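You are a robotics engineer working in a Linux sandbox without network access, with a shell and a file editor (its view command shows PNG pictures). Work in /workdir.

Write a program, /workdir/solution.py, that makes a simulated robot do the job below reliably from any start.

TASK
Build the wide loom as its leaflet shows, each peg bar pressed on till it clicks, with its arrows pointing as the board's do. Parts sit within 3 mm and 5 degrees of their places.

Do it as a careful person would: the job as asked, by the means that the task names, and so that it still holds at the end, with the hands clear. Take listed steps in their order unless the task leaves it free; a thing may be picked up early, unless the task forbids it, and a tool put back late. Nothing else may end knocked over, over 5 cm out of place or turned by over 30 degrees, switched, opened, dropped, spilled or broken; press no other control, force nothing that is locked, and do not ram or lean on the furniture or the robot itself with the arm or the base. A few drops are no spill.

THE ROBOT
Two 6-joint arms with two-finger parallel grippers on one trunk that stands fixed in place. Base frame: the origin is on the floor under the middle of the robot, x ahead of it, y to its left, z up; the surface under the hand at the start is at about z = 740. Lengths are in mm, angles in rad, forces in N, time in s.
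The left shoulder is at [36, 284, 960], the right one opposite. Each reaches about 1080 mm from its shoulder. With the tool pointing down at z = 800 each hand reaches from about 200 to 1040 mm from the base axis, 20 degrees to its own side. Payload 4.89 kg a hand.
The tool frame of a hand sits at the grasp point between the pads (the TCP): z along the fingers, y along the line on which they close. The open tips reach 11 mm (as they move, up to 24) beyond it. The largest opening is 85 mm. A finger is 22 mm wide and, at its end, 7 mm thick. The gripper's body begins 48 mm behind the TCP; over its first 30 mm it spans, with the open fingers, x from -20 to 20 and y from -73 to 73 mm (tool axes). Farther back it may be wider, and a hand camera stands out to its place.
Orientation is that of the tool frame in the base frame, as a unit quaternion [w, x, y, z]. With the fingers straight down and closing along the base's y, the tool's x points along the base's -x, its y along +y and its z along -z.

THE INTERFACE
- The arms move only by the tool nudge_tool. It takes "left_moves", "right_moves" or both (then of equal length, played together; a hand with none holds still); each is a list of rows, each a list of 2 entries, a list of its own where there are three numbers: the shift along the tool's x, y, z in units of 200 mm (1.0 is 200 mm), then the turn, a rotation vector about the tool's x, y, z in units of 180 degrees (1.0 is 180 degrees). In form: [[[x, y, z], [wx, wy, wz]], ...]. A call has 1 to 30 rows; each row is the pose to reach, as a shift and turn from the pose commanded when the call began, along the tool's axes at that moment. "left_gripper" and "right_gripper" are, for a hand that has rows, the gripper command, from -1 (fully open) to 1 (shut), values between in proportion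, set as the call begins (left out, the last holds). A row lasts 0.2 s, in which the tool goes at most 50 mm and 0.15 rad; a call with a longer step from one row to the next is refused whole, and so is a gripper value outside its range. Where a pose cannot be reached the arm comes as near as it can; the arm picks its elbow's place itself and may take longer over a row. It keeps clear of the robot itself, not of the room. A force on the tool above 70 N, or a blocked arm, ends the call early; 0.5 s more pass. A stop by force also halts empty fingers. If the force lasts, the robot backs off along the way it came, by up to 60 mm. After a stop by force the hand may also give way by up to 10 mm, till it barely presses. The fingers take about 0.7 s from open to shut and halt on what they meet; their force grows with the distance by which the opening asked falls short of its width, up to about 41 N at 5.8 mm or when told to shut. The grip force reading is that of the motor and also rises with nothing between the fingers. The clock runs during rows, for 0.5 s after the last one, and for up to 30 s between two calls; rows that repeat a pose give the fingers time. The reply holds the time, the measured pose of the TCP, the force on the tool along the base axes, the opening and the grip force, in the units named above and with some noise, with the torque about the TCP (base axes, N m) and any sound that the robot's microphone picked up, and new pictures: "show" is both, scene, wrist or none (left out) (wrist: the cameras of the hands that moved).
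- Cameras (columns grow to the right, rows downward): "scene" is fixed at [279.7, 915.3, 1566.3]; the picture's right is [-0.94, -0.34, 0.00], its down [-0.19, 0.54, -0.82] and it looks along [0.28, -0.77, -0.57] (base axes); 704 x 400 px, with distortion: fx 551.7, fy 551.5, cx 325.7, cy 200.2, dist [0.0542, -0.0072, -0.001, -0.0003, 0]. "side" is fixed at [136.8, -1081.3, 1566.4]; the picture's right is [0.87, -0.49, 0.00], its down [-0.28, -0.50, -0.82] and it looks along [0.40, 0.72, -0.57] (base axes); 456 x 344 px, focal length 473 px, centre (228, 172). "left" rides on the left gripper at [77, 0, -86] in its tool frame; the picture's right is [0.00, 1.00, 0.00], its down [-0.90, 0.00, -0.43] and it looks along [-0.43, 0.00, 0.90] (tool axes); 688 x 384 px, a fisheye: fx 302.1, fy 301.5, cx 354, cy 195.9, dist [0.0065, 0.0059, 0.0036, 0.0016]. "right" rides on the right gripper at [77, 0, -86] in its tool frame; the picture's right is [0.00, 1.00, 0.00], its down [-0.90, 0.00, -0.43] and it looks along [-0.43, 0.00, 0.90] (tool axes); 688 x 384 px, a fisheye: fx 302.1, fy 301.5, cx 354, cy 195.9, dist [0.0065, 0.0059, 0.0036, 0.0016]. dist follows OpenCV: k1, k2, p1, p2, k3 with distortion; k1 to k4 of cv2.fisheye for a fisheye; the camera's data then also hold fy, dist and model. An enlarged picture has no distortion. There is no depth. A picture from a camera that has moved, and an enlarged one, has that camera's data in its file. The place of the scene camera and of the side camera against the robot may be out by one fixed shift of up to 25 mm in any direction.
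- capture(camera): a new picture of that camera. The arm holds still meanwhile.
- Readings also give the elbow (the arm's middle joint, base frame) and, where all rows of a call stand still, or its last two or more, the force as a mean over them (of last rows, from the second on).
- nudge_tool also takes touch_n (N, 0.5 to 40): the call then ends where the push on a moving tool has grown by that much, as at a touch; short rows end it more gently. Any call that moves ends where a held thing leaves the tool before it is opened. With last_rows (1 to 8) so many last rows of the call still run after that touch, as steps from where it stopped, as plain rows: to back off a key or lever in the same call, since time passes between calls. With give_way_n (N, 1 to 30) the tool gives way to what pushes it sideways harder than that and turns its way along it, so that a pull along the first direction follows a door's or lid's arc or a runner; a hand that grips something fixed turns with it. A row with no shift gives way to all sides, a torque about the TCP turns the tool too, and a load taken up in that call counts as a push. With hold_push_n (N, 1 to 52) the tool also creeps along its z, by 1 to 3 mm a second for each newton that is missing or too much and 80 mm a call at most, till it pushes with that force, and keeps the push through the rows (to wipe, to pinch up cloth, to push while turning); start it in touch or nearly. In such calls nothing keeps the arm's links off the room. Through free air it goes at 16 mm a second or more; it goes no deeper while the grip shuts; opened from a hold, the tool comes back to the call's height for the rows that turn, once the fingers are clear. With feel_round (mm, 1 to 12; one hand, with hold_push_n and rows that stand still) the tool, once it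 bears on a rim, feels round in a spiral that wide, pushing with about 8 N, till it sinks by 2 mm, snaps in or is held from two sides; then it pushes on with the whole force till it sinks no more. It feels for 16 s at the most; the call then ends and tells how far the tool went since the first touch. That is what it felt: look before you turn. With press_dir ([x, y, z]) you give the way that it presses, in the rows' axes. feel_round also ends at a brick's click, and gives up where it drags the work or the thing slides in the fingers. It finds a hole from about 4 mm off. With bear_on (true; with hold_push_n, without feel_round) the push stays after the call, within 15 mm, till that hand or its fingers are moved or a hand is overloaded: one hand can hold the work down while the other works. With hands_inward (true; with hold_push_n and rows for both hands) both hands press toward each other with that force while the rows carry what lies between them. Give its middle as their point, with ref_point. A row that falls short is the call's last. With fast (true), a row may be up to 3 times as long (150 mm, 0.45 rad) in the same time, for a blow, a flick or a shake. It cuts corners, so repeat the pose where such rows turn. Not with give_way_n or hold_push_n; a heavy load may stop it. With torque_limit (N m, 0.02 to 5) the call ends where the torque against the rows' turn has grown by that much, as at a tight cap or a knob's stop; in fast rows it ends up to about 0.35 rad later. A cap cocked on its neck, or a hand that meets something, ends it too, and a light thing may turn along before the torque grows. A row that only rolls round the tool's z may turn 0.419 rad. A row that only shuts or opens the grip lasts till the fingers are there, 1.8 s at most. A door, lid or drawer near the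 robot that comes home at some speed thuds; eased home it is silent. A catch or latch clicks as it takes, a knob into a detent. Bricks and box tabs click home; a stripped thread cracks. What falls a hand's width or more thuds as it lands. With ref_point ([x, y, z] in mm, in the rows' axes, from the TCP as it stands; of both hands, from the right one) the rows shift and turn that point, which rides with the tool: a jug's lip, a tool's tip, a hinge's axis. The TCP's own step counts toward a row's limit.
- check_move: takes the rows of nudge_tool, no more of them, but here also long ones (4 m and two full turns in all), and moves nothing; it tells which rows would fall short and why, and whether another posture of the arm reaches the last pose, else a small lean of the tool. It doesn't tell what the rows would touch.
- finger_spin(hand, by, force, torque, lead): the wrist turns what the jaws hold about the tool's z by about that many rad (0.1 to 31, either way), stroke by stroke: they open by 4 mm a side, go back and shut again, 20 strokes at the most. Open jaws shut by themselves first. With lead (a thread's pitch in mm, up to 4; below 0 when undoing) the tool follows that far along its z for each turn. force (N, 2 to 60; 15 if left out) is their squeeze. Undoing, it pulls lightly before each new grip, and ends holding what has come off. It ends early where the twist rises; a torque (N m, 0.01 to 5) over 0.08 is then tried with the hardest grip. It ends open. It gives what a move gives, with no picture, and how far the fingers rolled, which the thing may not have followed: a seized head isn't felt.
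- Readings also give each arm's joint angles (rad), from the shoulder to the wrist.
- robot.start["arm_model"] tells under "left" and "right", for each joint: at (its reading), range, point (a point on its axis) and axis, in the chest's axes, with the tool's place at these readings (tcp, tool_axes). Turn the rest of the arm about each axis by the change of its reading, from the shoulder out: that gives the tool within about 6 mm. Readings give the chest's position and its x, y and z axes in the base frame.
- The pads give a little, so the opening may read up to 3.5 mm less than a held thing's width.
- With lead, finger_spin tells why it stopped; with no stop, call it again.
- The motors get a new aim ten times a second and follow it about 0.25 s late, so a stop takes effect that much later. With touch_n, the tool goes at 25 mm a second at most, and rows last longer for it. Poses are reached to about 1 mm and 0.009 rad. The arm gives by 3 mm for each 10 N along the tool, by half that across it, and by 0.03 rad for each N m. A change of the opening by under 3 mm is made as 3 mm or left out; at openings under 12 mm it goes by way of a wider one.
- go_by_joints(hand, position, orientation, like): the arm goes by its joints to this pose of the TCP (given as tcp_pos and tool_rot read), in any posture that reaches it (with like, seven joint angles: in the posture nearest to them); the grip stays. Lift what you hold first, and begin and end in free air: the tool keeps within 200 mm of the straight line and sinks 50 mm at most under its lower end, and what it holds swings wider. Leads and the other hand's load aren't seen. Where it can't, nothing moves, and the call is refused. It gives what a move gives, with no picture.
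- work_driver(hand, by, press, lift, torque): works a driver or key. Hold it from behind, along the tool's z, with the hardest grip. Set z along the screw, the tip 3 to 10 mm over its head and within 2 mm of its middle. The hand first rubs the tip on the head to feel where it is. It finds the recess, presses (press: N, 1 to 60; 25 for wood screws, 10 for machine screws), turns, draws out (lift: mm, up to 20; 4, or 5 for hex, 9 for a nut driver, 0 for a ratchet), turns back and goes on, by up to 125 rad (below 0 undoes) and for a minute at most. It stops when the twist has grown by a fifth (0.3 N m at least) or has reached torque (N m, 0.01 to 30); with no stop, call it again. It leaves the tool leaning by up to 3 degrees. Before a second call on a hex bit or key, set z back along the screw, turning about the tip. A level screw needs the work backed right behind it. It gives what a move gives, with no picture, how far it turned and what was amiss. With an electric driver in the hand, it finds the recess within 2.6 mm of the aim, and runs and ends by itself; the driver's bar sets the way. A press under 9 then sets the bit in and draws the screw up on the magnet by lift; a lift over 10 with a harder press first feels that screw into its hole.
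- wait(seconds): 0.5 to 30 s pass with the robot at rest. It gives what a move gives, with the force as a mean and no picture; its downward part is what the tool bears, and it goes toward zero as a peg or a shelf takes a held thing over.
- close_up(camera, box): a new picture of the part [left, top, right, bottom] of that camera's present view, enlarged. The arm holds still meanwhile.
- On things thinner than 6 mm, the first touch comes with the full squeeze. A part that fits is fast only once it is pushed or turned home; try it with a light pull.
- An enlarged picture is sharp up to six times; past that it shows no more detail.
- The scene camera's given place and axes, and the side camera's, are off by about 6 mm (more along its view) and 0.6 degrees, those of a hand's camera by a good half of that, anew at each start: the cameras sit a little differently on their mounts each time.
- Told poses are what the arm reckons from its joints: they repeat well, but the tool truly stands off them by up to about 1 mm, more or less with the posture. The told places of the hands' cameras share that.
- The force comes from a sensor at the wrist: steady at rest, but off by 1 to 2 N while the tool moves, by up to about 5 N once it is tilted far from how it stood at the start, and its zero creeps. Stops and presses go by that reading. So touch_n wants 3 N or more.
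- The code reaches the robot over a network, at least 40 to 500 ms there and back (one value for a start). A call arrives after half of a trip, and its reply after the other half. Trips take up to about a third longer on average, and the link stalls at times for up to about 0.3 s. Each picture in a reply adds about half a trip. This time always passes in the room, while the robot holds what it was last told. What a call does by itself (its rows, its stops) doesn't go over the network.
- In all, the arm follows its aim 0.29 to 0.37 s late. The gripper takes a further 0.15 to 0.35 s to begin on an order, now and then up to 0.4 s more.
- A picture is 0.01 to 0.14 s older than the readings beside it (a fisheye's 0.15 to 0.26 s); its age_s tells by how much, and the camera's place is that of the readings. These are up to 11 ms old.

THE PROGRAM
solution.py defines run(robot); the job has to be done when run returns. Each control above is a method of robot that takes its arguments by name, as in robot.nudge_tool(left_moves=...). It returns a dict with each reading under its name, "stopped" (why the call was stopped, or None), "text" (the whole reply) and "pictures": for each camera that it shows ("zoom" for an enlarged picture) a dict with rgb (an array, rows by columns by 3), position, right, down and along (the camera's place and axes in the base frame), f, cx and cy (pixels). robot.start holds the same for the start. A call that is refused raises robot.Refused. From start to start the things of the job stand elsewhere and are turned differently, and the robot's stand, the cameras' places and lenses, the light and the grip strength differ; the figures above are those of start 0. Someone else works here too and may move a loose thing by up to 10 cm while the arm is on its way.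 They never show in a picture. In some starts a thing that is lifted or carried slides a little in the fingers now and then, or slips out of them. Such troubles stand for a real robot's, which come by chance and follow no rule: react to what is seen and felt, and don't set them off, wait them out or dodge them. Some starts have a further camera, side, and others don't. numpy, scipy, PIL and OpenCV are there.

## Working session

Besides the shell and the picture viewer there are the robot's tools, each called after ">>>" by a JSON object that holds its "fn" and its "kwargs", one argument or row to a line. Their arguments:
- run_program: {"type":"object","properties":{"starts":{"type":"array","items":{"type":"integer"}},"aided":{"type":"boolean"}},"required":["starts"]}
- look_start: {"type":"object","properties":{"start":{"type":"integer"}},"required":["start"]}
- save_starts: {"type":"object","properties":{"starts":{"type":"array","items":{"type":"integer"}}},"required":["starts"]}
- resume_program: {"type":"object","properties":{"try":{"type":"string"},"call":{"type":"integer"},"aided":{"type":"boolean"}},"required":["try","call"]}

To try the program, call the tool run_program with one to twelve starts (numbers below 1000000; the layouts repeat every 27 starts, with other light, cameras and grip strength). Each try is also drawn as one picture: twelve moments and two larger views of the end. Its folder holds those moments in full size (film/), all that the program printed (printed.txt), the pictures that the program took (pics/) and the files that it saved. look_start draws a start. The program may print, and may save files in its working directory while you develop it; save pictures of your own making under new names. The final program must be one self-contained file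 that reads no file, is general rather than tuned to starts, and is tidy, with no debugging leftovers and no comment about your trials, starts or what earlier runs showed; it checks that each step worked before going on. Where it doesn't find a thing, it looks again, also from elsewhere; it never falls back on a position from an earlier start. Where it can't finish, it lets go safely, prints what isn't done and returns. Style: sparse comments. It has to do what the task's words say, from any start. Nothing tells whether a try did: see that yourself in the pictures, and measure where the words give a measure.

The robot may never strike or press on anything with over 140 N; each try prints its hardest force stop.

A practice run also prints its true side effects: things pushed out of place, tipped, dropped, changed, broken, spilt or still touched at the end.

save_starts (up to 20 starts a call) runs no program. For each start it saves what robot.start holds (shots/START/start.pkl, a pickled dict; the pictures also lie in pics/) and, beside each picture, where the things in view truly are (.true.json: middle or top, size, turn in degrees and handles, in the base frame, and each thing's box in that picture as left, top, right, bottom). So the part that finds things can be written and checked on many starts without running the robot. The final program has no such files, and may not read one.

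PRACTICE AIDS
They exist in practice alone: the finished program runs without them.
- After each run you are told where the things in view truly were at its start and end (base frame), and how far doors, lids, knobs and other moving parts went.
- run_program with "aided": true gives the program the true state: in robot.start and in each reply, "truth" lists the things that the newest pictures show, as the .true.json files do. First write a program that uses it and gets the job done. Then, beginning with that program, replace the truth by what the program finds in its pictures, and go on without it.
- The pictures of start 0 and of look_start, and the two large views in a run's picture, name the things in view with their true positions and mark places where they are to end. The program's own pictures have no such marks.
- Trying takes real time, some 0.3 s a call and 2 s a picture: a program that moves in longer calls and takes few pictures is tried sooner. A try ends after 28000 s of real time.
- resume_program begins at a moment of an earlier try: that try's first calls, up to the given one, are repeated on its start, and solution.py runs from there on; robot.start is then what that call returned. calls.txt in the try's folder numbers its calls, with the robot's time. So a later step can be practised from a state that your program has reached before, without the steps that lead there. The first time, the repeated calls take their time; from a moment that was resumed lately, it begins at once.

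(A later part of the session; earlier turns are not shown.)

```bash
cd /workdir; cat mk.sh; ls dev; wc -l dev/p[1-9]_*.py; cat dev/p1_geom.py dev/p2_fit.py
```

```text
#!/bin/bash
cd /workdir; cat dev/p[1-9]_*.py "${@/#/dev/}" > solution.py; python3 -m py_compile solution.py && wc -l solution.py
cal2.pkl
dbg.py
drop.py
e1.py
e2.py
e3.py
e4.py
e5.py
e6.py
e7.py
e8.py
ed.py
ex0.py
p1_geom.py
p2_fit.py
p3_arm.py
p4_see.py
p5_plan.py
p6_plan.py
p7_do.py
show.py
st.py
t_cal.py
t_col.py
t_data.py
t_dbg.py
t_geo.py
t_geo2.py
t_geo3.py
t_loc.py
t_mask.py
t_plan.py
t_rail.py
t_rail2.py
t_reg.py
t_s.py
t_see.py
t_see2.py
t_srv.py
t_sur.py
t_v.py
util.py
  201 dev/p1_geom.py
  205 dev/p2_fit.py
  195 dev/p3_arm.py
  279 dev/p4_see.py
  140 dev/p5_plan.py
  122 dev/p6_plan.py
  445 dev/p7_do.py
 1587 total
"""Builds the wide loom: four stud rails on the board, then the yellow, teal and pink peg bars.

Lengths are in mm. A pose is a 4 x 4 matrix in the base frame. A part's x axis runs along it
(for the board and the bars: the way the arrows point) and its origin is the middle of its underside.
"""
import collections
import functools
import itertools

import cv2
import numpy as np
from scipy import ndimage
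from scipy.spatial.transform import Rotation

TABLE_Z = 740.0
SAFE_Z = TABLE_Z + 72  # nothing that lies on the table, the finished loom included, stands this high
BOARD_THICK, RAIL_THICK, BAR_THICK, BAR_HEIGHT = 20.0, 11.5, 9.0, 26.0
RAIL_PLACES = (-75.0, -25.0, 25.0, 75.0)
BAR_PLACES = {
    'yellow': [(x, 0.0) for x in (-55.0, 45.0)],
    'teal': [(x, y) for y in (-24.0, 24.0) for x in (-45.0, 55.0)],
    'pink': [(x, y) for y in (-48.0, 48.0) for x in (-55.0, 45.0)],
}
KINDS = ('rail', *BAR_PLACES)
TIPPED = 103.0  # the roll of a bar that lies on its edge and its pegs' caps
PEGS = (-40.0, -20.0, 0.0, 20.0, 40.0)
UP = np.array([0.0, 0.0, 1.0])


# ---------------------------------------------------------------- poses

def frame(rotation=None, origin=(0, 0, 0)):
    pose = np.eye(4)
    if rotation is not None:
        pose[:3, :3] = rotation
    pose[:3, 3] = origin
    return pose


def shift(x=0.0, y=0.0, z=0.0):
    return frame(None, (x, y, z))


def turn(vector):
    return frame(cv2.Rodrigues(np.asarray(vector, float))[0])


def turn_x(degrees):
    return turn((np.radians(degrees), 0, 0))


def turn_y(degrees):
    return turn((0, np.radians(degrees), 0))


def turn_z(degrees):
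    return turn((0, 0, np.radians(degrees)))


def rotvec(pose):
    return Rotation.from_matrix(pose[:3, :3]).as_rotvec()


def inverse(pose):
    return frame(pose[:3, :3].T, -pose[:3, :3].T @ pose[:3, 3])


def apply(pose, points):
    return np.asarray(points, float) @ pose[:3, :3].T + pose[:3, 3]


def heading(pose):
    return np.degrees(np.arctan2(pose[1, 0], pose[0, 0]))


def apart(a, b):
    """Distance (mm) and angle (degrees) between two poses."""
    return np.linalg.norm(a[:3, 3] - b[:3, 3]), np.degrees(np.linalg.norm(rotvec(inverse(a) @ b)))


def close(a, b, distance, angle):
    return bool(np.linalg.norm(a[:3, 3] - b[:3, 3]) < distance and apart(a, b)[1] < angle)


def unit(vectors):
    return vectors / np.maximum(np.linalg.norm(vectors, axis=-1, keepdims=True), 1e-9)


DOWN = turn_y(180)


# ---------------------------------------------------------------- shapes

def block(low, high):
    return np.array(list(itertools.product(*zip(low, high))), float)


def ring(x, z, radius, count=14, front=np.inf):
    angles = np.arange(count) * 2 * np.pi / count
    return np.column_stack([x + np.minimum(radius * np.cos(angles), front), radius * np.sin(angles), np.full(count, z)])


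def arrow(x, y, z, length, width):
    return np.array([[x, y - width / 2, z], [x + length, y, z], [x, y + width / 2, z]])


class Shape:
    """A block with rounded edges, convex knobs and flat marks on its top, and the colour contrasts that show them.

    Blur is how many pixels too far out the block's outline appears; crisp is the weight of any sharp step in brightness."""

    def __init__(self, low, high, rounding, knobs, marks, contrast, mark_contrast, blur=0.0, crisp=0.0):
        self.body = block(low, high)
        self.core = block(np.add(low, rounding), np.subtract(high, rounding))
        self.rounding, self.knobs, self.marks, self.blur, self.crisp = rounding, knobs, marks, blur, crisp
        self.contrast, self.mark_contrast = np.array(contrast, float), np.array(mark_contrast, float)
        self.solids = [self.body] + knobs
        self.low, self.high = np.vstack(self.solids).min(0), np.vstack(self.solids).max(0)
        self.corners = block(self.low, self.high)
        self.middle = (self.low + self.high) / 2
        groups = [self.body] + ([np.vstack(knobs)] if high[1] < 10 else knobs)
        self.boxes = np.array([[(group.max(0) + group.min(0)) / 2, np.ptp(group, axis=0) / 2] for group in groups])


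def bar_shape(contrast):
    pegs = []
    for x in PEGS:
        pegs.append(np.vstack([ring(x, 9, 5.4, front=4.4), ring(x, 11.5, 4.9, front=4.0), ring(x, 14.5, 3.1, front=2.0)]))
        pegs.append(np.vstack([ring(x, z, 3.0, front=1.9) for z in (14, 24.5)]))
        pegs.append(np.vstack([ring(x, z, 4.2, front=3.3) for z in (24.7, 25.8)]))
    marks = [arrow(x + 6.75, 0, BAR_THICK, 7.0, 12.2) for x in PEGS[:-1]]
    return Shape((-49.45, -7.9, 0), (49.45, 7.9, BAR_THICK - 0.1), 0.15, pegs, marks, contrast, np.negative(contrast))


def rail_shape():
    studs = [np.vstack([ring(x, RAIL_THICK, 3), ring(x, RAIL_THICK + 5, 2.5)]) for x in (-48, -24, 0, 24, 48)]
    holes = [ring(x, RAIL_THICK, 3.55, 20) for x in (-63, 63)]
    return Shape((-72, -8.1, 0), (72, 8.1, RAIL_THICK), 0.4, studs, holes, (-1.1, -0.1, 0.9), DARK, 0.15, 3.0)


def board_shape():
    pins = [np.vstack([ring(x, 20, 3, 8), ring(x, 30, 3, 8)]) + (0, y, 0) for x in RAIL_PLACES for y in (-63, 63)]
    marks = [arrow(108.5, y, BOARD_THICK, 12, 20.4) for y in (-40, 0, 40)]
    return Shape((-125, -85, 0), (125, 80, BOARD_THICK), 2.6, pins, marks, (1, 0, -1), DARK, -0.4)


DARK = (-1 / 3, -1 / 3, -1 / 3)
SHAPES = {'board': board_shape(), 'rail': rail_shape(), 'yellow': bar_shape((0, 1, -1)),
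          'teal': bar_shape((-1, 0.5, 0.5)), 'pink': bar_shape((0.5, -1, 0.5))}


class Part:
    def __init__(self, kind, pose, mark=0.0):
        self.kind, self.pose, self.shape = kind, pose, SHAPES[kind]
        self.mark = mark  # how well it was seen

    def moved(self, by):
        return Part(self.kind, by @ self.pose)

    @property
    def middle(self):
        return apply(self.pose, self.shape.middle)

    @property
    def corners(self):
        return apply(self.pose, self.shape.corners)

    @property
    def spine(self):
        return apply(self.pose, self.shape.middle + np.outer(np.linspace(-0.9, 0.9, 13), (self.shape.high[0], 0, 0)))

    @property
    def keel(self):
        return self.spine + self.pose[:3, 2] * (BAR_THICK / 2 - self.shape.middle[2])

    @property
    def solids(self):
        return [apply(self.pose, solid) for solid in self.shape.solids]

    @property
    def roll(self):
        """Its turn about its own length in degrees: 0 when it stands upright."""
        return np.degrees(np.arctan2(self.pose[2, 1], self.pose[2, 2]))

    @property
    def upright(self):
        return self.pose[2, 2] > 0.95

    @property
    def on_side(self):
        return abs(self.pose[2, 1]) > 0.994


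def resting(kind, position, yaw, roll, height=TABLE_Z):
    """A part that lies level at this height, its middle over the position."""
    part = Part(kind, turn_z(yaw) @ turn_x(roll))
    return part.moved(shift(*(position[:2] - part.middle[:2]), height - np.vstack(part.solids)[:, 2].min()))


LEAFLET = [Part('rail', shift(x, 0, BOARD_THICK) @ turn_z(90)) for x in RAIL_PLACES]
LEAFLET += [Part(kind, shift(x, y, BOARD_THICK + RAIL_THICK)) for kind, places in BAR_PLACES.items() for x, y in places]


# ---------------------------------------------------------------- fitting shapes to pictures

def camera_pose(picture):
    axes = np.column_stack([picture['right'], picture['down'], picture['along']])
    left, _, right = np.linalg.svd(axes)
    return frame(left @ right, picture['position'])


class View:
    """An enlarged picture, the corrected pose of its camera and the pixels that the hand hides."""

    def __init__(self, picture, mount, hand_solids=()):
        self.rgb = np.asarray(picture['rgb'], np.float32)
        self.told = camera_pose(picture)
        self.f, self.centre = picture['f'], np.array([picture['cx'], picture['cy']])
        self.hand_solids = hand_solids
        self.set_mount(mount)

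    def set_mount(self, mount):
        self.pose = self.told @ mount
        self.eye = self.pose[:3, 3]
        self.hidden = self.mask(self.hand_solids)

    def project(self, points):
        local = (points - self.eye) @ self.pose[:3, :3]
        return local[..., :2] / np.maximum(local[..., 2:], 1.0) * self.f + self.centre

    def mask(self, solids):
        mask = np.zeros(self.rgb.shape[:2], np.uint8)
        for solid in solids:
            if ((solid - self.eye) @ self.pose[:3, 2]).min() > 1.0:
                cv2.fillConvexPoly(mask, cv2.convexHull(np.clip(self.project(solid), -2e4, 2e4).astype(np.int32)), 1)
        return mask

    def sample(self, pixels, image=None, outside=0):
        pixels = np.atleast_3d(pixels[None] if pixels.ndim == 2 else pixels).astype(np.float32)
        if image is None:
            return cv2.remap(self.rgb, pixels, None, cv2.INTER_LINEAR, borderMode=cv2.BORDER_REPLICATE)
        return cv2.remap(image, pixels, None, cv2.INTER_NEAREST, borderValue=outside)

    def sees(self, points):
        return self.sample(self.project(points), self.hidden, 1).reshape(points.shape[:-1]) == 0


def flatten(points, eye):
    """Where the lines of sight to the points cross a level plane 100 mm under the eye."""
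    return (points[:, :2] - eye[:2]) * (100 / np.maximum(eye[2] - points[:, 2:], 1.0))


def contour(solid, eye):
    return solid[cv2.convexHull(flatten(solid, eye).astype(np.float32), returnPoints=False)[:, 0]]


def covered(points, loop, eye, margin):
    corners = flatten(loop, eye)
    sides = unit(np.roll(corners, -1, 0) - corners)
    normals = np.column_stack([sides[:, 1], -sides[:, 0]])
    return (flatten(points, eye) @ normals.T - (corners * normals).sum(1)).max(1) < margin


def walk(loop, spacing):
    """Evenly spaced points round a loop, with their directions."""
    sides = np.roll(loop, -1, 0) - loop
    lengths = np.linalg.norm(sides, axis=1)
    ends = np.cumsum(lengths)
    at = np.arange(spacing / 2, ends[-1], spacing)
    index = np.searchsorted(ends, at)
    directions = unit(sides[index])
    return loop[index] + directions * (at - ends[index] + lengths[index])[:, None], directions


def outline(shape, pose, eye, screens=(), spacing=1.5, whole=False):
    """The edge points of a shape that the eye sees: place, direction and whether they belong to a mark.

    Pegs, studs and pins only hide edges, unless whole is set."""
    loops = [contour(apply(pose, solid), eye) for solid in [shape.core] + shape.knobs]
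    others = [contour(solid, eye) for solid in screens]
    edges = [(loop, loops[:i] + loops[i + 1:], False) for i, loop in enumerate(loops if whole else loops[:1])]
    if unit(eye - apply(pose, (0, 0, shape.marks[0][0, 2]))) @ pose[:3, 2] > 0.4:
        edges += [(contour(apply(pose, mark), eye), loops[1:], True) for mark in shape.marks]
    found = []
    for loop, hiding, is_mark in edges:
        points, directions = walk(loop, spacing * (0.6 if is_mark else 1.0))
        keep = np.ones(len(points), bool)
        for other in hiding + others:
            keep &= ~covered(points, other, eye, 0.6 * 100 / (eye[2] - loop[0, 2]))
        found.append(np.column_stack([points, directions, np.full(len(points), is_mark)])[keep])
    found = np.vstack(found)
    return found[:, :3], found[:, 3:6], found[:, 6] > 0


def find_edges(view, shape, pose, reach, screens=(), whole=False):
    """For each visible edge point: its place, the direction in which moving it moves its image outward, and how
    far out (mm) the edge in the picture lies, NaN where there is none."""
    distance = np.linalg.norm(pose[:3, 3] - view.eye)
    spacing = max(1.2, 3 * distance / view.f, (shape.high[0] - shape.low[0]) / 110)
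    points, directions, is_mark = outline(shape, pose, view.eye, screens, spacing, whole)
    outward = unit(np.cross(points - view.eye, directions))
    points = points + outward * ~is_mark[:, None] * (shape.rounding + shape.blur * distance / view.f)
    if len(points):
        keep = view.sees(points + outward * (reach + 0.5)) & view.sees(points - outward * (reach + 0.5))
        points, directions, is_mark, outward = points[keep], directions[keep], is_mark[keep], outward[keep]
    if not len(points):
        return points, outward, np.zeros(0)
    pixels = view.project(points)
    along = unit(view.project(points + 0.1 * directions) - pixels)
    normals = np.column_stack([along[:, 1], -along[:, 0]])
    scale = ((view.project(points + 0.1 * outward) - pixels) * normals).sum(1) / 0.1
    normals, scale = normals * np.sign(scale)[:, None], np.abs(scale)
    span = int(np.ceil(reach * np.median(scale))) + 1
    steps = np.arange(-span - 4, span + 5)
    grid = pixels[:, None] + steps[:, None] * normals[:, None]
    profile = sum(view.sample(grid + k * along[:, None]) for k in (-1, 0, 1)) / 3
    contrast = np.where(is_mark[:, None], shape.mark_contrast, shape.contrast)
    level = (np.log(profile + 12) * contrast[:, None]).sum(2)
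    drop = (level[:, 2:-6] + level[:, 3:-5] - level[:, 5:-3] - level[:, 6:-2]) / 2
    light = np.log(profile.mean(2) + 12)
    drop += shape.crisp * np.abs(light[:, 3:-5] - light[:, 5:-3] - (light[:, 1:-7] - light[:, 7:-1]) / 3)
    best = np.argmax(np.minimum(drop, 0.6 + 0.2 * drop) * (1 - 0.4 * (steps[4:-4] / span) ** 2), 1)
    rows = np.arange(len(points))
    window = profile[rows[:, None], best[:, None] + np.arange(1, 8)]
    change = np.diff((window * (window[:, -2] - window[:, 1])[:, None]).sum(2), axis=1)
    change = np.maximum(change - 0.3 * change.max(1, keepdims=True), 0) + 1e-9
    offset = (best - span + change @ np.arange(-2.5, 3) / change.sum(1)) / scale
    offset[(drop[rows, best] < 0.07) | (best == 0) | (best == 2 * span)] = np.nan
    return points, outward, offset


def weights(misfit, scale):
    return np.nan_to_num(1 / (1 + (misfit / scale) ** 2) ** 2)


def nudged(pose, step, pivot):
    return frame(None, pivot + step[:3]) @ turn(step[3:]) @ frame(None, -pivot) @ pose


ON_TABLE = (50, 50, 0.05, 0.0002, 0.0002, 1.0)
ANYHOW = (20, 20, 20, 0.5, 0.5, 0.5)

# A part that is expected in a view; screens are other solids in the way.
Sighting = collections.namedtuple('Sighting', 'view part screens whole', defaults=((), False))


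def fit_together(sightings, reaches, freedom=ON_TABLE, axes=np.eye(3)):
    """Moves parts as one till their edges meet the pictures'. Freedom is how far (mm, rad, along the axes) they may be off.

    Returns the first part's pose, the share of the visible edge points that agree with it, and their number."""
    first = sightings[0].part
    motion, moved = np.eye(4), np.zeros(6)
    slack = np.kron(np.eye(2), axes) / freedom
    stiffness = 0.5 * slack @ slack.T
    pixel = np.mean([np.linalg.norm(first.middle - sighting.view.eye) / sighting.view.f for sighting in sightings])
    for reach in reaches:
        edges = [find_edges(view, part.shape, motion @ part.pose, reach, screens, whole) for view, part, screens, whole in sightings]
        points, outward, offset = map(np.concatenate, zip(*edges))
        if np.isfinite(offset).sum() < 12:
            return motion @ first.pose, 0.0, len(points)
        pivot = apply(motion, first.middle)
        slopes = np.hstack([outward, np.cross(points - pivot, outward)])
        step = np.zeros(6)
        for scale in np.maximum(reach * np.array([1.5, 0.8, 0.5, 0.35]), 1.2 * pixel):
            weighted = slopes.T * weights(offset - slopes @ step, scale)
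            step = np.linalg.solve(weighted @ slopes + stiffness, weighted @ np.nan_to_num(offset) - stiffness @ moved)
        motion, moved = nudged(motion, step, pivot), moved + step
    return motion @ first.pose, np.mean(np.abs(offset - slopes @ step) < 0.25 + 0.9 * pixel), len(points)


def fit(view, part, reaches, freedom=ON_TABLE, axes=np.eye(3), screens=(), whole=False):
    return fit_together([Sighting(view, part, screens, whole)], reaches, freedom, axes)


def fit_loom(view, board, fitted, reaches, screens=()):
    """Fits the board together with the parts on it, whose poses are given in its frame."""
    parts = [slot.moved(board) for slot in fitted]
    sightings = [Sighting(view, Part('board', board), [*screens] + [part.corners for part in parts])]
    for part in parts:
        if view.sees(part.spine).any():
            bars = [bar.corners for bar in parts if bar.kind != 'rail' and bar is not part]
            sightings.append(Sighting(view, part, [*screens] + bars))
    return fit_together(sightings, reaches)


def calibrate(views, board):
    """The camera's true pose in its told frame, from views of the board that the hand took at several turns."""
    mount = np.eye(4)
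    moved = np.zeros(9)
    stiffness = np.diag(1 / np.array([5, 5, 12, 0.01, 0.01, 0.01, 50, 50, 1.0]) ** 2)
    for reach in (6, 4, 2.5, 1.5, 1.0, 1.0):
        slopes, offsets = [], []
        for view in views:
            view.set_mount(mount)
            points, outward, offset = find_edges(view, SHAPES['board'], board, reach)
            by_camera = np.hstack([outward @ view.pose[:3, :3], np.cross(points - view.eye, outward) @ view.pose[:3, :3]])
            slopes.append(np.hstack([-by_camera, outward[:, :2], np.cross(points - board[:3, 3], outward)[:, 2:]]))
            offsets.append(offset)
        slopes, offset, step = np.vstack(slopes), np.concatenate(offsets), np.zeros(9)
        for scale in np.maximum(reach * np.array([1.5, 0.8, 0.5]), 0.8):
            weighted = slopes.T * weights(offset - slopes @ step, scale)
            step = np.linalg.solve(weighted @ slopes + stiffness, weighted @ np.nan_to_num(offset) - stiffness @ moved)
        moved += step
        mount = mount @ shift(*step[:3]) @ turn(step[3:6])
        board = nudged(board, np.array([step[6], step[7], 0, 0, 0, step[8]]), board[:3, 3])
    return mount, board, np.mean(np.abs(offset - slopes @ step) < 0.8)
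```

```bash
cd /workdir; cat dev/p3_arm.py dev/p4_see.py
```

```text
# ---------------------------------------------------------------- the arms

class Trouble(Exception):
    """A step went wrong; the job lets go, looks again and carries on."""


class Stuck(Exception):
    """The job can't be finished."""


def tip_reach(gap):
    """How far the fingertips stand beyond the TCP."""
    return np.sqrt(57.15 ** 2 - (gap / 2 - 5.5) ** 2) - 32.7


def hand_solids(gap):
    """The hand as its own camera sees it, in the tool frame."""
    tip, half = tip_reach(gap), gap / 2
    knuckle = block((-19, half + 2, tip - 50), (19, half + 16, tip - 38))
    finger = [block((-12, half - 1, tip - 40), (12, half + 8.5, tip + 1)),
              block((-9, half, tip - 45), (9, half + 15, tip - 4)),
              np.vstack([knuckle, block((-20, 7, -78), (20, 22, -74))]),
              np.vstack([block((-15, half + 6, tip - 62), (15, half + 24, tip - 42)), block((-15, 35 + gap / 5, -88), (15, 72, -70))])]
    palm = np.vstack([block((-14, -24, -60), (17, 24, -50)), block((-30, -40, -80), (30, 40, -70))])
    return finger + [solid * (1, -1, 1) for solid in finger] + [palm]


@functools.lru_cache
def hand_balls(gap):
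    """Balls (x, y, z, radius) that enclose the hand; those of the finger pads have no radius."""
    tip, half = tip_reach(gap), gap / 2
    side = [(x, half + y, tip - z, 0) for x in (-11, -4, 4, 11) for y in (0, 7) for z in (0, 6, 13, 21, 29, 37)]
    side += [(x, half + 13, tip - z, 0) for x in (-8, 0, 8) for z in (6, 13, 21, 29)]
    side += [(0, y, z, 15) for y, z in np.linspace((half + 12, tip - 46), (50 + gap / 10, -70), 4)] + [(0, 20, -72, 26)]
    middle = [(0, 0, -z, 42) for z in (108, 135, 165, 195)] + [(0, 0, -242, 56), (0, 0, -270, 50)]
    middle += [(-41, 0, -82, 22), (-41, 0, -104, 22), (82, 0, -87, 26), (55, 0, -104, 10)]
    return np.vstack([side, np.array(side) * (1, -1, 1, 1), middle])


def fisheye_pixels(camera, local):
    radius = np.maximum(np.hypot(local[:, 0], local[:, 1]), 1e-6)
    angle = np.arctan2(radius, local[:, 2])
    angle = angle * (1 + sum(k * angle ** (2 * i + 2) for i, k in enumerate(camera['dist'][:4])))
    return local[:, :2] * (angle / radius)[:, None] * (camera['f'], camera['fy']) + (camera['cx'], camera['cy'])


class Arm:
    WIDE = (-195, -196, 195, 188)

    def __init__(self, robot, name, readings):
        self.robot, self.name, self.readings = robot, name, readings
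        model = robot.start['arm_model'][name]
        joints = np.array(model['point']) + robot.start['chest position']
        axis = np.array(model['axis'][1])
        planar = joints - np.outer((joints - joints[0]) @ axis, axis)
        self.base = joints[0]
        self.upper, self.fore = np.linalg.norm(planar[3] - planar[1]), np.linalg.norm(planar[4] - planar[3])
        self.wrist = abs((joints[6] - joints[5]) @ model['axis'][5])
        self.sideways = (joints[5] - joints[0]) @ axis
        self.length = (model['tcp'] + np.array(robot.start['chest position']) - joints[5]) @ model['tool_axes'][2]
        self.side = np.sign(self.base[1])
        self.camera = robot.start['pictures'][name]
        self.told_camera = inverse(self.pose) @ camera_pose(self.camera)
        self.mount = np.eye(4)
        self.white = np.ones(3)
        self.load = None  # the part in the fingers, in the tool frame
        self.load_gap = 0.0
        self.heard = ''

    @property
    def pose(self):
        w, x, y, z = self.readings[self.name + '_tool_rot']
        return frame(Rotation.from_quat([x, y, z, w]).as_matrix(), self.readings[self.name + '_tcp_pos'])

    @property
    def gap(self):
        return self.readings[self.name + '_finger_gap']

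    @property
    def held(self):
        return self.load.moved(self.pose)

    def posture(self, pose):
        """The spare reach (mm), the last joint's angle, the bearing of the arm and balls round its wrist."""
        along = pose[:3, 2]
        centre = pose[:3, 3] - self.length * along
        offset = centre - self.base
        bearing = np.arctan2(offset[1], offset[0]) - np.arcsin(self.sideways / max(np.hypot(*offset[:2]), 150))
        axis = np.array([-np.sin(bearing), np.cos(bearing), 0])
        link = unit(np.array([-along[2] * axis[1], along[2] * axis[0], along[0] * axis[1] - along[1] * axis[0]]))
        joint = centre - self.wrist * link
        fore_end = joint - self.sideways * axis
        stretch = np.linalg.norm(fore_end - self.base)
        spare = min(self.upper + self.fore - 5 - stretch, stretch - 230)
        roll = np.arctan2(-link @ pose[:3, 1], -link @ pose[:3, 0])
        return spare, roll, bearing, np.array([[*joint, 56], [*fore_end, 60]])

    def strain(self, pose):
        """How awkward it is to work at a pose; infinite where the arm can't get there and lift off again."""
        spare, roll, bearing, _ = self.posture(pose)
        spare = min(spare, self.posture(shift(z=75) @ pose)[0])
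        across = max(-self.side * apply(pose, [(0, 0, 0), (0, 0, -self.length)])[:, 1])
        folded = abs(np.cos(bearing) * pose[1, 2] - np.sin(bearing) * pose[0, 2])
        if spare < 0 or abs(roll) > 2.9 or across > 280 or folded > 0.78:
            return np.inf
        inward = unit(self.base[:2] - pose[:2, 3]) @ pose[:2, 2]
        return 150 / (spare + 6) + 25 * max(abs(roll) - 2.3, 0) + 0.04 * max(across, 0) + 20 * max(inward, 0)

    def balls(self, pose, opening, load=None):
        """Balls round the hand, the wrist and the load."""
        hand = hand_balls(round(opening))
        balls = [np.column_stack([apply(pose, hand[:, :3]), hand[:, 3]]), self.posture(pose)[3]]
        if load:
            balls.append(np.pad(apply(pose, load.corners), ((0, 0), (0, 1))))
        return np.vstack(balls)

    def raised(self, pose):
        """The pose, lifted as far as needed for the hand and its load to pass over everything on the table."""
        balls = self.balls(pose, self.gap, self.load)
        return shift(z=max(SAFE_Z - (balls[:, 2] - balls[:, 3]).min(), 0)) @ pose

    def unwound(self, pose):
        """Position, lean and twist of a pose; the twist keeps count of the last joint's turn."""
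        axis = np.cross(-UP, pose[:3, 2])
        lean = unit(axis) * np.arccos(np.clip(-pose[2, 2], -1, 1))
        twist = np.radians(heading(turn(-lean) @ pose @ DOWN))
        _, roll, bearing, _ = self.posture(pose)
        return np.array([*pose[:3, 3], *lean[:2], twist + 2 * np.pi * np.round((bearing + roll - twist) / (2 * np.pi))])

    def between(self, start, end, step=35.0):
        a, b = self.unwound(start), self.unwound(end)
        turning = np.linalg.norm(b[3:5] - a[3:5]) + abs(b[5] - a[5])
        count = int(max(1, np.ceil(np.linalg.norm(b[:3] - a[:3]) / step), np.ceil(turning / 0.13)))
        return [shift(*v[:3]) @ turn((v[3], v[4], 0)) @ turn((0, 0, v[5])) @ DOWN for v in np.linspace(a, b, count + 1)[1:]]

    def send(self, poses, **options):
        """One call that goes through the poses. Returns why it was stopped, if it was."""
        steps = [inverse(self.pose) @ pose for pose in poses]
        rows = [[(step[:3, 3] / 200).tolist(), (rotvec(step) / np.pi).tolist()] for step in steps]
        reply = self.robot.nudge_tool(**{self.name + '_moves': rows}, **options)
        self.readings.update(reply)
        self.heard += str(reply.get('heard', ''))
        if self.load and self.gap < self.load_gap - 5:
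            raise Trouble('the part left the fingers')
        return reply['stopped']

    def move(self, *goals, step=40.0):
        for route in (goals, goals[-1:]):
            poses = [pose for a, b in zip((self.pose, *route), route) for pose in self.between(a, b, step)]
            poses += poses[-1:] * 2
            for rows in np.array_split(poses, np.ceil(len(poses) / 22)):
                stopped = self.send(rows)
                if stopped:
                    raise Trouble('a move was stopped: ' + stopped)
            if close(self.pose, goals[-1], 4, 2):
                return
        raise Trouble('a pose was not reached')

    def feel(self, goal, force, step=1.5):
        """Goes straight to the goal or till the hand meets this force. Tells whether it did."""
        poses = self.between(self.pose, goal, max(step, apart(self.pose, goal)[0] / 27))
        stopped = self.send(poses + poses[-1:] * 2, touch_n=force)
        if stopped and 'force' not in stopped:
            raise Trouble('a move was stopped: ' + stopped)
        return bool(stopped)

    def settle(self, goal, points, within):
        """Repeats a move till the given points (tool frame) stand over their places; the arm skips tiny steps."""
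        for attempt in range(4):
            error = np.linalg.norm((apply(self.pose, points) - apply(goal, points))[:, :2], axis=1).max()
            if error < within and apart(self.pose, goal)[0] < 1.5:
                return
            self.move(*[shift(z=2) @ goal] * (attempt > 0), goal, step=10)

    def grip(self, opening):
        self.load = None
        if abs(self.gap - opening) > 1:
            self.send([self.pose], **{self.name + '_gripper': float(np.clip(1 - 2 * opening / 85, -1, 1))})

    def view(self, points=None, border=15):
        """An enlarged picture of these points, or a wide one."""
        height, width = self.camera['rgb'].shape[:2]
        box = np.add(self.WIDE, (self.camera['cx'], self.camera['cy']) * 2)
        if points is not None:
            pixels = fisheye_pixels(self.camera, apply(inverse(self.pose @ self.told_camera @ self.mount), points))
            box = np.concatenate([pixels.min(0) - border, pixels.max(0) + border])
        low = np.clip(box[:2], (60, 0), (width - 140, height - 80))
        high = np.clip(box[2:], low + 60, (width - 60, height))
        reply = self.robot.close_up(camera=self.name, box=[int(v) for v in (*low, *high)])
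        self.heard += str(reply.get('heard', ''))
        view = View(reply['pictures']['zoom'], self.mount, [apply(self.pose, solid) for solid in hand_solids(self.gap)])
        view.rgb /= self.white
        return view


# ---------------------------------------------------------------- finding things

COLOURS = {'board': (29, 7, 0.25, 0.62), 'yellow': (44, 8, 0.45, 1), 'teal': (180, 22, 0.22, 1), 'pink': (-25, 16, 0.2, 1)}


class Overhead(View):
    """A view redrawn as if its camera looked straight down, so that a pixel spans STEP mm of the table."""
    STEP = 1.5

    def __init__(self, view):
        self.view, self.eye = view, view.eye
        self.pose = frame(np.diag([1, -1, -1]), view.eye)
        self.f = (view.eye[2] - TABLE_Z) / self.STEP
        half = int(1.5 * self.f)
        self.centre = np.array([half, half])
        pixels = np.dstack(np.meshgrid(np.arange(2 * half), np.arange(2 * half)))
        points = self.unproject(pixels, TABLE_Z)
        seen = view.sees(points) & (np.linalg.norm(pixels - half, axis=2) < half)
        left, top, width, height = cv2.boundingRect(seen.astype(np.uint8))
        crop = np.s_[top:top + height, left:left + width]
        self.centre, self.seen = self.centre - (left, top), seen[crop]
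        self.hidden = (~self.seen).astype(np.uint8)
        self.rgb = view.sample(view.project(points[crop]))
        self.hue, self.saturation, self.light = cv2.split(cv2.cvtColor(cv2.GaussianBlur(self.rgb, (0, 0), 0.6), cv2.COLOR_RGB2HSV))
        grey = cv2.resize(self.light * (self.seen & (self.saturation < 0.08)), None, fx=0.25, fy=0.25, interpolation=cv2.INTER_AREA)
        table = cv2.blur(cv2.morphologyEx(grey, cv2.MORPH_CLOSE, disc(21)), (5, 5))
        self.darkness = 1 - self.light / np.maximum(cv2.resize(table, (width, height)), 1)
        self.colours = {kind: self._coloured(kind) for kind in SHAPES}

    def unproject(self, pixels, z):
        flat = self.eye[:2] + (pixels - self.centre) * (1, -1) * (self.eye[2] - z) / self.f
        return np.concatenate([flat, np.full(flat.shape[:-1] + (1,), z)], -1)

    def _coloured(self, kind):
        """How much each pixel looks like that kind of part, from 0 to 1."""
        if kind == 'rail':
            return np.clip((self.darkness - 0.08) / 0.12, 0, 1) * (self.saturation < 0.2)
        hue, spread, low, high = COLOURS[kind]
        alike = (np.abs((self.hue - hue + 180) % 360 - 180) < spread) & (self.saturation > low) & (self.saturation <= high)
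        return alike.astype(np.float32)

    def strips(self, kind, length, width, rim, shrink, least):
        """The middles (pixels) and headings of patches of this colour and size (mm), the best first."""
        image = np.where(self.seen, self.colours[kind], np.float32(0.35))
        image = cv2.resize(image, None, fx=1 / shrink, fy=1 / shrink, interpolation=cv2.INTER_AREA)
        step = self.STEP * shrink
        half = int(np.hypot(length / 2 + rim[0], width / 2 + rim[1]) / step) + 1
        x, y = np.meshgrid(np.arange(-half, half + 1) * step, np.arange(half, -half - 1, -1) * step)
        angles = np.arange(0, np.pi, 12 / length)
        scores = []
        for angle in angles:
            u, v = np.abs(x * np.cos(angle) + y * np.sin(angle)), np.abs(y * np.cos(angle) - x * np.sin(angle))
            inner, outer = [np.clip((length / 2 + a - u) / step + 0.5, 0, 1) * np.clip((width / 2 + b - v) / step + 0.5, 0, 1)
                            for a, b in ((0, 0), rim)]
            kernel = inner / inner.sum() - 0.5 * (outer - inner) / (outer - inner).sum()
            scores.append(cv2.filter2D(image, -1, kernel.astype(np.float32), borderType=cv2.BORDER_CONSTANT))
        best, index = np.max(scores, 0), np.argmax(scores, 0)
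        rows, columns = np.nonzero((best == cv2.dilate(best, disc(30 / step))) & (best > least))
        order = np.argsort(-best[rows, columns])
        return [((np.array([c, r]) + 0.5) * shrink - 0.5, np.degrees(angles[index[r, c]])) for r, c in zip(rows[order], columns[order])]

    def hole_pairs(self, span):
        """The middles (pixels) and headings of grey strips between two dark dots that lie this far apart."""
        rim = disc(9) - np.pad(disc(7), 1) * disc(9)
        depth = (1 - self.light / np.maximum(cv2.erode(self.light, rim), 1)) * self.seen
        dots = np.argwhere((depth > 0.15) & (depth == cv2.dilate(depth, disc(7))))[:, ::-1]
        lengths = np.linalg.norm(dots[:, None] - dots, axis=2) * self.STEP
        grey = self.colours['rail']
        pairs = [(dots[i], dots[j]) for i, j in np.argwhere(np.triu(np.abs(lengths - span) < 4.5))]
        return [((a + b) / 2, np.degrees(np.arctan2(a[1] - b[1], b[0] - a[0]))) for a, b in pairs
                if self.sample(np.linspace(a, b, 16), np.where(self.seen, grey, np.float32(0.6))).mean() > 0.55]

    def match(self, part, reach):
        """Slides a part's silhouette over the picture. Returns it at the best place, the pixels gained and their share."""
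        silhouette = self.mask(part.solids).astype(np.float32)
        if part.upright and part.kind != 'rail':
            silhouette -= self.mask([apply(part.pose, mark) for mark in part.shape.marks])
        left, top, width, height = cv2.boundingRect((silhouette > 0).astype(np.uint8))
        if not width:
            return part, 0.0, 0.0
        silhouette = silhouette[top:top + height, left:left + width]
        likeness = (2 * self.colours[part.kind] - 1) * self.seen
        window = np.pad(likeness, reach)[top:top + height + 2 * reach, left:left + width + 2 * reach]
        _, gain, _, (x, y) = cv2.minMaxLoc(cv2.matchTemplate(window, silhouette, cv2.TM_CCORR))
        scale = (self.eye[2] - part.middle[2]) / self.f
        return part.moved(shift((x - reach) * scale, (reach - y) * scale)), gain, gain / silhouette.sum()


def disc(diameter):
    size = int(diameter) | 1
    return cv2.getStructuringElement(cv2.MORPH_ELLIPSE, (size, size))


def table_white(view):
    """The colour cast of a view that shows mostly the grey table."""
    points = np.array([(x, y, TABLE_Z) for x in range(420, 860, 8) for y in range(-300, 300, 8)])
    colours = view.sample(view.project(points))[0][view.sees(points)] + 1
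    colours /= colours.mean(1, keepdims=True)
    white = np.median(colours, 0)
    return np.median(colours[np.linalg.norm(colours - white, axis=1) < 0.1], 0)


def arrows_agree(view, part):
    """Above zero if the part's arrows are seen to point along its x axis, below zero if against it."""
    marks = np.array(part.shape.marks)
    wide = (0.6 * marks[:, (0, 2)] + 0.4 * marks.mean(1, keepdims=True)).reshape(-1, 3)
    points = apply(part.pose, np.array([wide, wide + (0.65 * np.ptp(marks[0, :, 0]), 0, 0)]))
    level = np.log(view.sample(view.project(points)) + 12) @ part.shape.mark_contrast
    visible = view.sees(points).all(0)
    return (level[0] - level[1])[visible].mean() if visible.any() else 0.0


def stud_contrast(view, rail):
    """How much the brightness varies where a rail's studs should be; its underside is smooth."""
    points = apply(rail.pose, [knob * (1, 1.1, 1) - (0, 0, 0.5) for knob in rail.shape.knobs])
    light, visible = np.log(view.sample(view.project(points)).mean(2) + 12), view.sees(points).all(1)
    return np.median(np.ptp(light, axis=1)[visible]) if visible.any() else np.inf


def wrong_way(view, part):
    """Whether a part that is taken to stand upright is in truth end for end (a bar) or upside down (a rail)."""
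    return part.upright and (stud_contrast(view, part) < 0.16 if part.kind == 'rail' else arrows_agree(view, part) < 0)


def find_board(overheads, fitted=()):
    """The board's pose, or None. Fitted are the parts on it, with their poses in its frame."""
    found = []
    for overhead in overheads:
        view = overhead.view
        scale = (view.eye[2] - TABLE_Z) / (view.eye[2] - TABLE_Z - BOARD_THICK)
        for pixel, yaw in overhead.strips('board', 250 * scale, 165 * scale, (20, 20), 3, 0.25)[:2]:
            for flip in (0, 180):
                pose = shift(*overhead.unproject(pixel, TABLE_Z + BOARD_THICK)[:2], TABLE_Z) @ turn_z(yaw + flip) @ shift(y=2.5)
                pose = fit(view, Part('board', pose), (20, 10, 5))[0]
                pose, agreement, count = fit_loom(view, pose, fitted, (4, 2))
                if agreement > 0.65 and count > 110 and arrows_agree(view, Part('board', pose)) > 0.15:
                    found.append((agreement ** 2 * count, len(found), pose))
    return max(found)[2] if found else None


def refit(view, guess, reaches, screens=()):
    """A part fitted to a view, and how well it agrees. A lying bar may lie flat or tipped, and either way round."""
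    guesses = [guess]
    if guess.kind != 'rail' and abs(abs(guess.roll) - 96) < 8:
        guesses.append(resting(guess.kind, guess.middle, heading(guess.pose), np.sign(guess.roll) * (90 + TIPPED) - guess.roll))
        guesses += [Part(part.kind, part.pose @ turn_z(180)) for part in guesses]
    best = guess, 0.0
    for part in guesses:
        if best[1] < 0.9:
            pose, agreement, _ = fit(view, part, reaches, screens=screens, whole=part.kind != 'rail')
            if agreement > best[1] + 0.04:
                best = Part(part.kind, pose), agreement
    return best


def examine(overhead, guess):
    """The part that is truly seen near a guess, or None."""
    view, rail = overhead.view, guess.kind == 'rail'
    part, agreement = refit(view, guess, (4, 2.5, 1.5))
    visible, share = view.sees(part.spine).mean(), overhead.match(part, 0)[2]
    if agreement < 0.73 or visible < 0.65 or share < (0.0 if rail and agreement > 0.8 else 0.45):
        return None
    part.mark = (agreement + 0.5 * share) * visible * 300 / np.linalg.norm(part.middle - view.eye)
    if wrong_way(view, part):
        part.mark *= 0.0 if rail else 0.5
    return part if part.mark else None


def find_parts(overhead, kinds=KINDS):
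    """The parts that lie on the table in a view."""
    found = []
    scale = (overhead.eye[2] - TABLE_Z) / (overhead.eye[2] - TABLE_Z - 11)
    for kind in kinds:
        if kind == 'rail':
            for pixel, yaw in overhead.hole_pairs(126 * scale):
                found.append(examine(overhead, resting(kind, overhead.unproject(pixel, TABLE_Z + RAIL_THICK), yaw, 0)))
            continue
        for pixel, yaw in overhead.strips(kind, 99 * scale, 11, (10, 0), 2, 0.5)[:8]:
            position = overhead.unproject(pixel, TABLE_Z + 9)
            guesses = [overhead.match(resting(kind, position, yaw + flip, roll), 12) for roll in (0, 90) for flip in (0, 180)]
            best = max(gain for _, gain, _ in guesses)
            found += [examine(overhead, guess) for guess, gain, share in guesses if share > 0.25 and gain > 0.7 * best]
    kept = []
    for part in sorted(filter(None, found), key=lambda part: -part.mark):
        if not any(overlap(part, other) for other in kept):
            kept.append(part)
    return kept


def likely_axes(overheads, kind, near, known, count=5):
    """Poses whose x axes run through the streaks of that kind's colour which the known parts don't account for."""
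    images = []
    for overhead in overheads:
        colour = overhead.colours[kind]
        if kind == 'rail':
            wood = overhead.mask([part.solids[0] for part in known if part.kind == 'board'])
            colour = np.where(wood, np.float32(overhead.saturation < 0.2), colour)
        explained = cv2.dilate(overhead.mask([solid for part in known if part.kind == kind for solid in part.solids]), disc(3))
        images.append(cv2.GaussianBlur((2 * colour - 1) * (overhead.seen & (explained == 0)), (0, 0), 2.5))
    along = np.array([-1.2, *np.linspace(-0.9, 0.9, 11), 1.2]) * SHAPES[kind].high[0]
    counts = np.array([-1.0] + [1.0] * 11 + [-1.0]) / 11 / len(overheads)

    def scores(lines):
        yaw, pitch = lines[..., 3], lines[..., 4]
        directions = np.stack([np.cos(yaw) * np.cos(pitch), np.sin(yaw) * np.cos(pitch), np.sin(pitch)], -1)
        points = (lines[..., None, :3] + directions[..., None, :] * along[:, None]).reshape(-1, len(along), 3)
        seen = sum(overhead.sample(overhead.project(points), image) for overhead, image in zip(overheads, images)) @ counts
        return (seen - 0.05 * np.maximum(TABLE_Z + 4 - points[:, 1:-1, 2].min(1), 0)).reshape(yaw.shape)

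    random = np.random.default_rng(0)
    lines = random.uniform((-140, -140, 5, 0, -0.25), (140, 140, 65, np.pi, 0.25), (32000, 5)) + (*near, TABLE_Z, 0, 0)
    lines = lines[np.argsort(-scores(lines))[:100]]
    for spread in (1, 0.7, 0.5, 0.35, 0.25, 0.15):
        tries = lines[:, None] + spread * random.normal(size=(100, 300, 5)) * (8, 8, 10, 0.15, 0.15)
        lines = tries[np.arange(100), scores(tries).argmax(1)]
    kept = []
    for line in lines[np.argsort(-scores(lines))]:
        part = Part(kind, shift(*line[:3]) @ turn((0, 0, line[3])) @ turn((0, -line[4], 0)) @ shift(z=-6.5))
        if len(kept) < count and scores(line[None])[0] > 0.1 and not any(close(part.pose, other.pose, 12, 10) for other in kept):
            kept.append(part)
    return [part.pose @ shift(z=6.5) for part in kept]


def fit_anyhow(overheads, part, reaches, freedom=ANYHOW):
    """A part fitted to several views; its mark is the share of its edge points that agree. Also returns their number."""
    pose, agreement, count = fit_together([Sighting(overhead.view, part, (), True) for overhead in overheads], reaches, freedom)
    return Part(part.kind, pose, agreement), count


def sunk(part, others):
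    """How deep a part reaches into the table or the others' bodies."""
    low, high = part.shape.body[0], part.shape.body[-1]
    body = list(itertools.product(*(np.linspace(a, b, count) for a, b, count in zip(low, high, (13, 5, 3)))))
    points = np.vstack([*part.solids, apply(part.pose, body)])
    depths = [TABLE_Z - points[:, 2]]
    for other in others:
        middle, half = other.shape.boxes[0]
        depths.append((half - np.abs(apply(inverse(other.pose), points) - middle)).min(1))
    return np.max(depths)


def locate(overheads, kind, near, known):
    """A part that has fallen anyhow near a point, from several views of it, or None."""
    def best_of(results, depth):
        results = [(part, count) for part, count in results if sunk(part, known) < depth]
        return [part for part, count in sorted(results, key=lambda result: (0.35 - result[0].mark) * result[1] ** 0.5)]

    turns = [turn_x(roll) for roll in range(0, 360, 30)] + [turn_x(roll) @ turn_z(180) for roll in (-30, 0, 30)]
    guesses = [Part(kind, axis @ way @ shift(z=-6.5)) for axis in likely_axes(overheads, kind, near, known) for way in turns]
    found = best_of([fit_anyhow(overheads, part, (9, 6, 4, 2.5)) for part in guesses], 5)[:8]
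    found = best_of([fit_anyhow(overheads, part, (4, 2.5, 1.5, 1.2)) for part in found], 3)
    if kind == 'rail':
        found = [part for part in found if part.pose[2, 2] < 0.6 or np.median([stud_contrast(o.view, part) for o in overheads]) > 0.2]
    if not found or found[0].mark < 0.66:
        return None
    best = found[0]
    roll = min((0, 90, -90, TIPPED, -TIPPED)[:3 if kind == 'rail' else 5], key=lambda roll: abs(roll - best.roll))
    level = resting(kind, best.middle, heading(best.pose), roll)
    level = fit_anyhow(overheads, level, (2, 1.2), ON_TABLE)[0]
    return level if close(level.pose, best.pose, 5, 20) and level.mark > best.mark - 0.1 and sunk(level, known) < 2 else best


def overlap(a, b):
    """Whether two parts take up the same room, so that they are one and the same."""
    return any((np.linalg.norm(one[:, None, :2] - other[:, :2], axis=2).min(1) < within).mean() > 0.3
               for one, other, within in ((a.spine, b.spine, 12), (a.keel, b.keel, 7.5)))


def is_gone(overhead, part):
    """Whether a view shows the place of a part, and shows it empty."""
    if overhead.sees(part.spine).mean() < 0.7 or overhead.match(part, 5)[2] > 0:
        return False
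    return fit(overhead.view, part, (5, 2))[1] < 0.6


def spacing(a, b):
    return np.linalg.norm(a.spine[:, None, :2] - b.spine[:, :2], axis=2).min()
```

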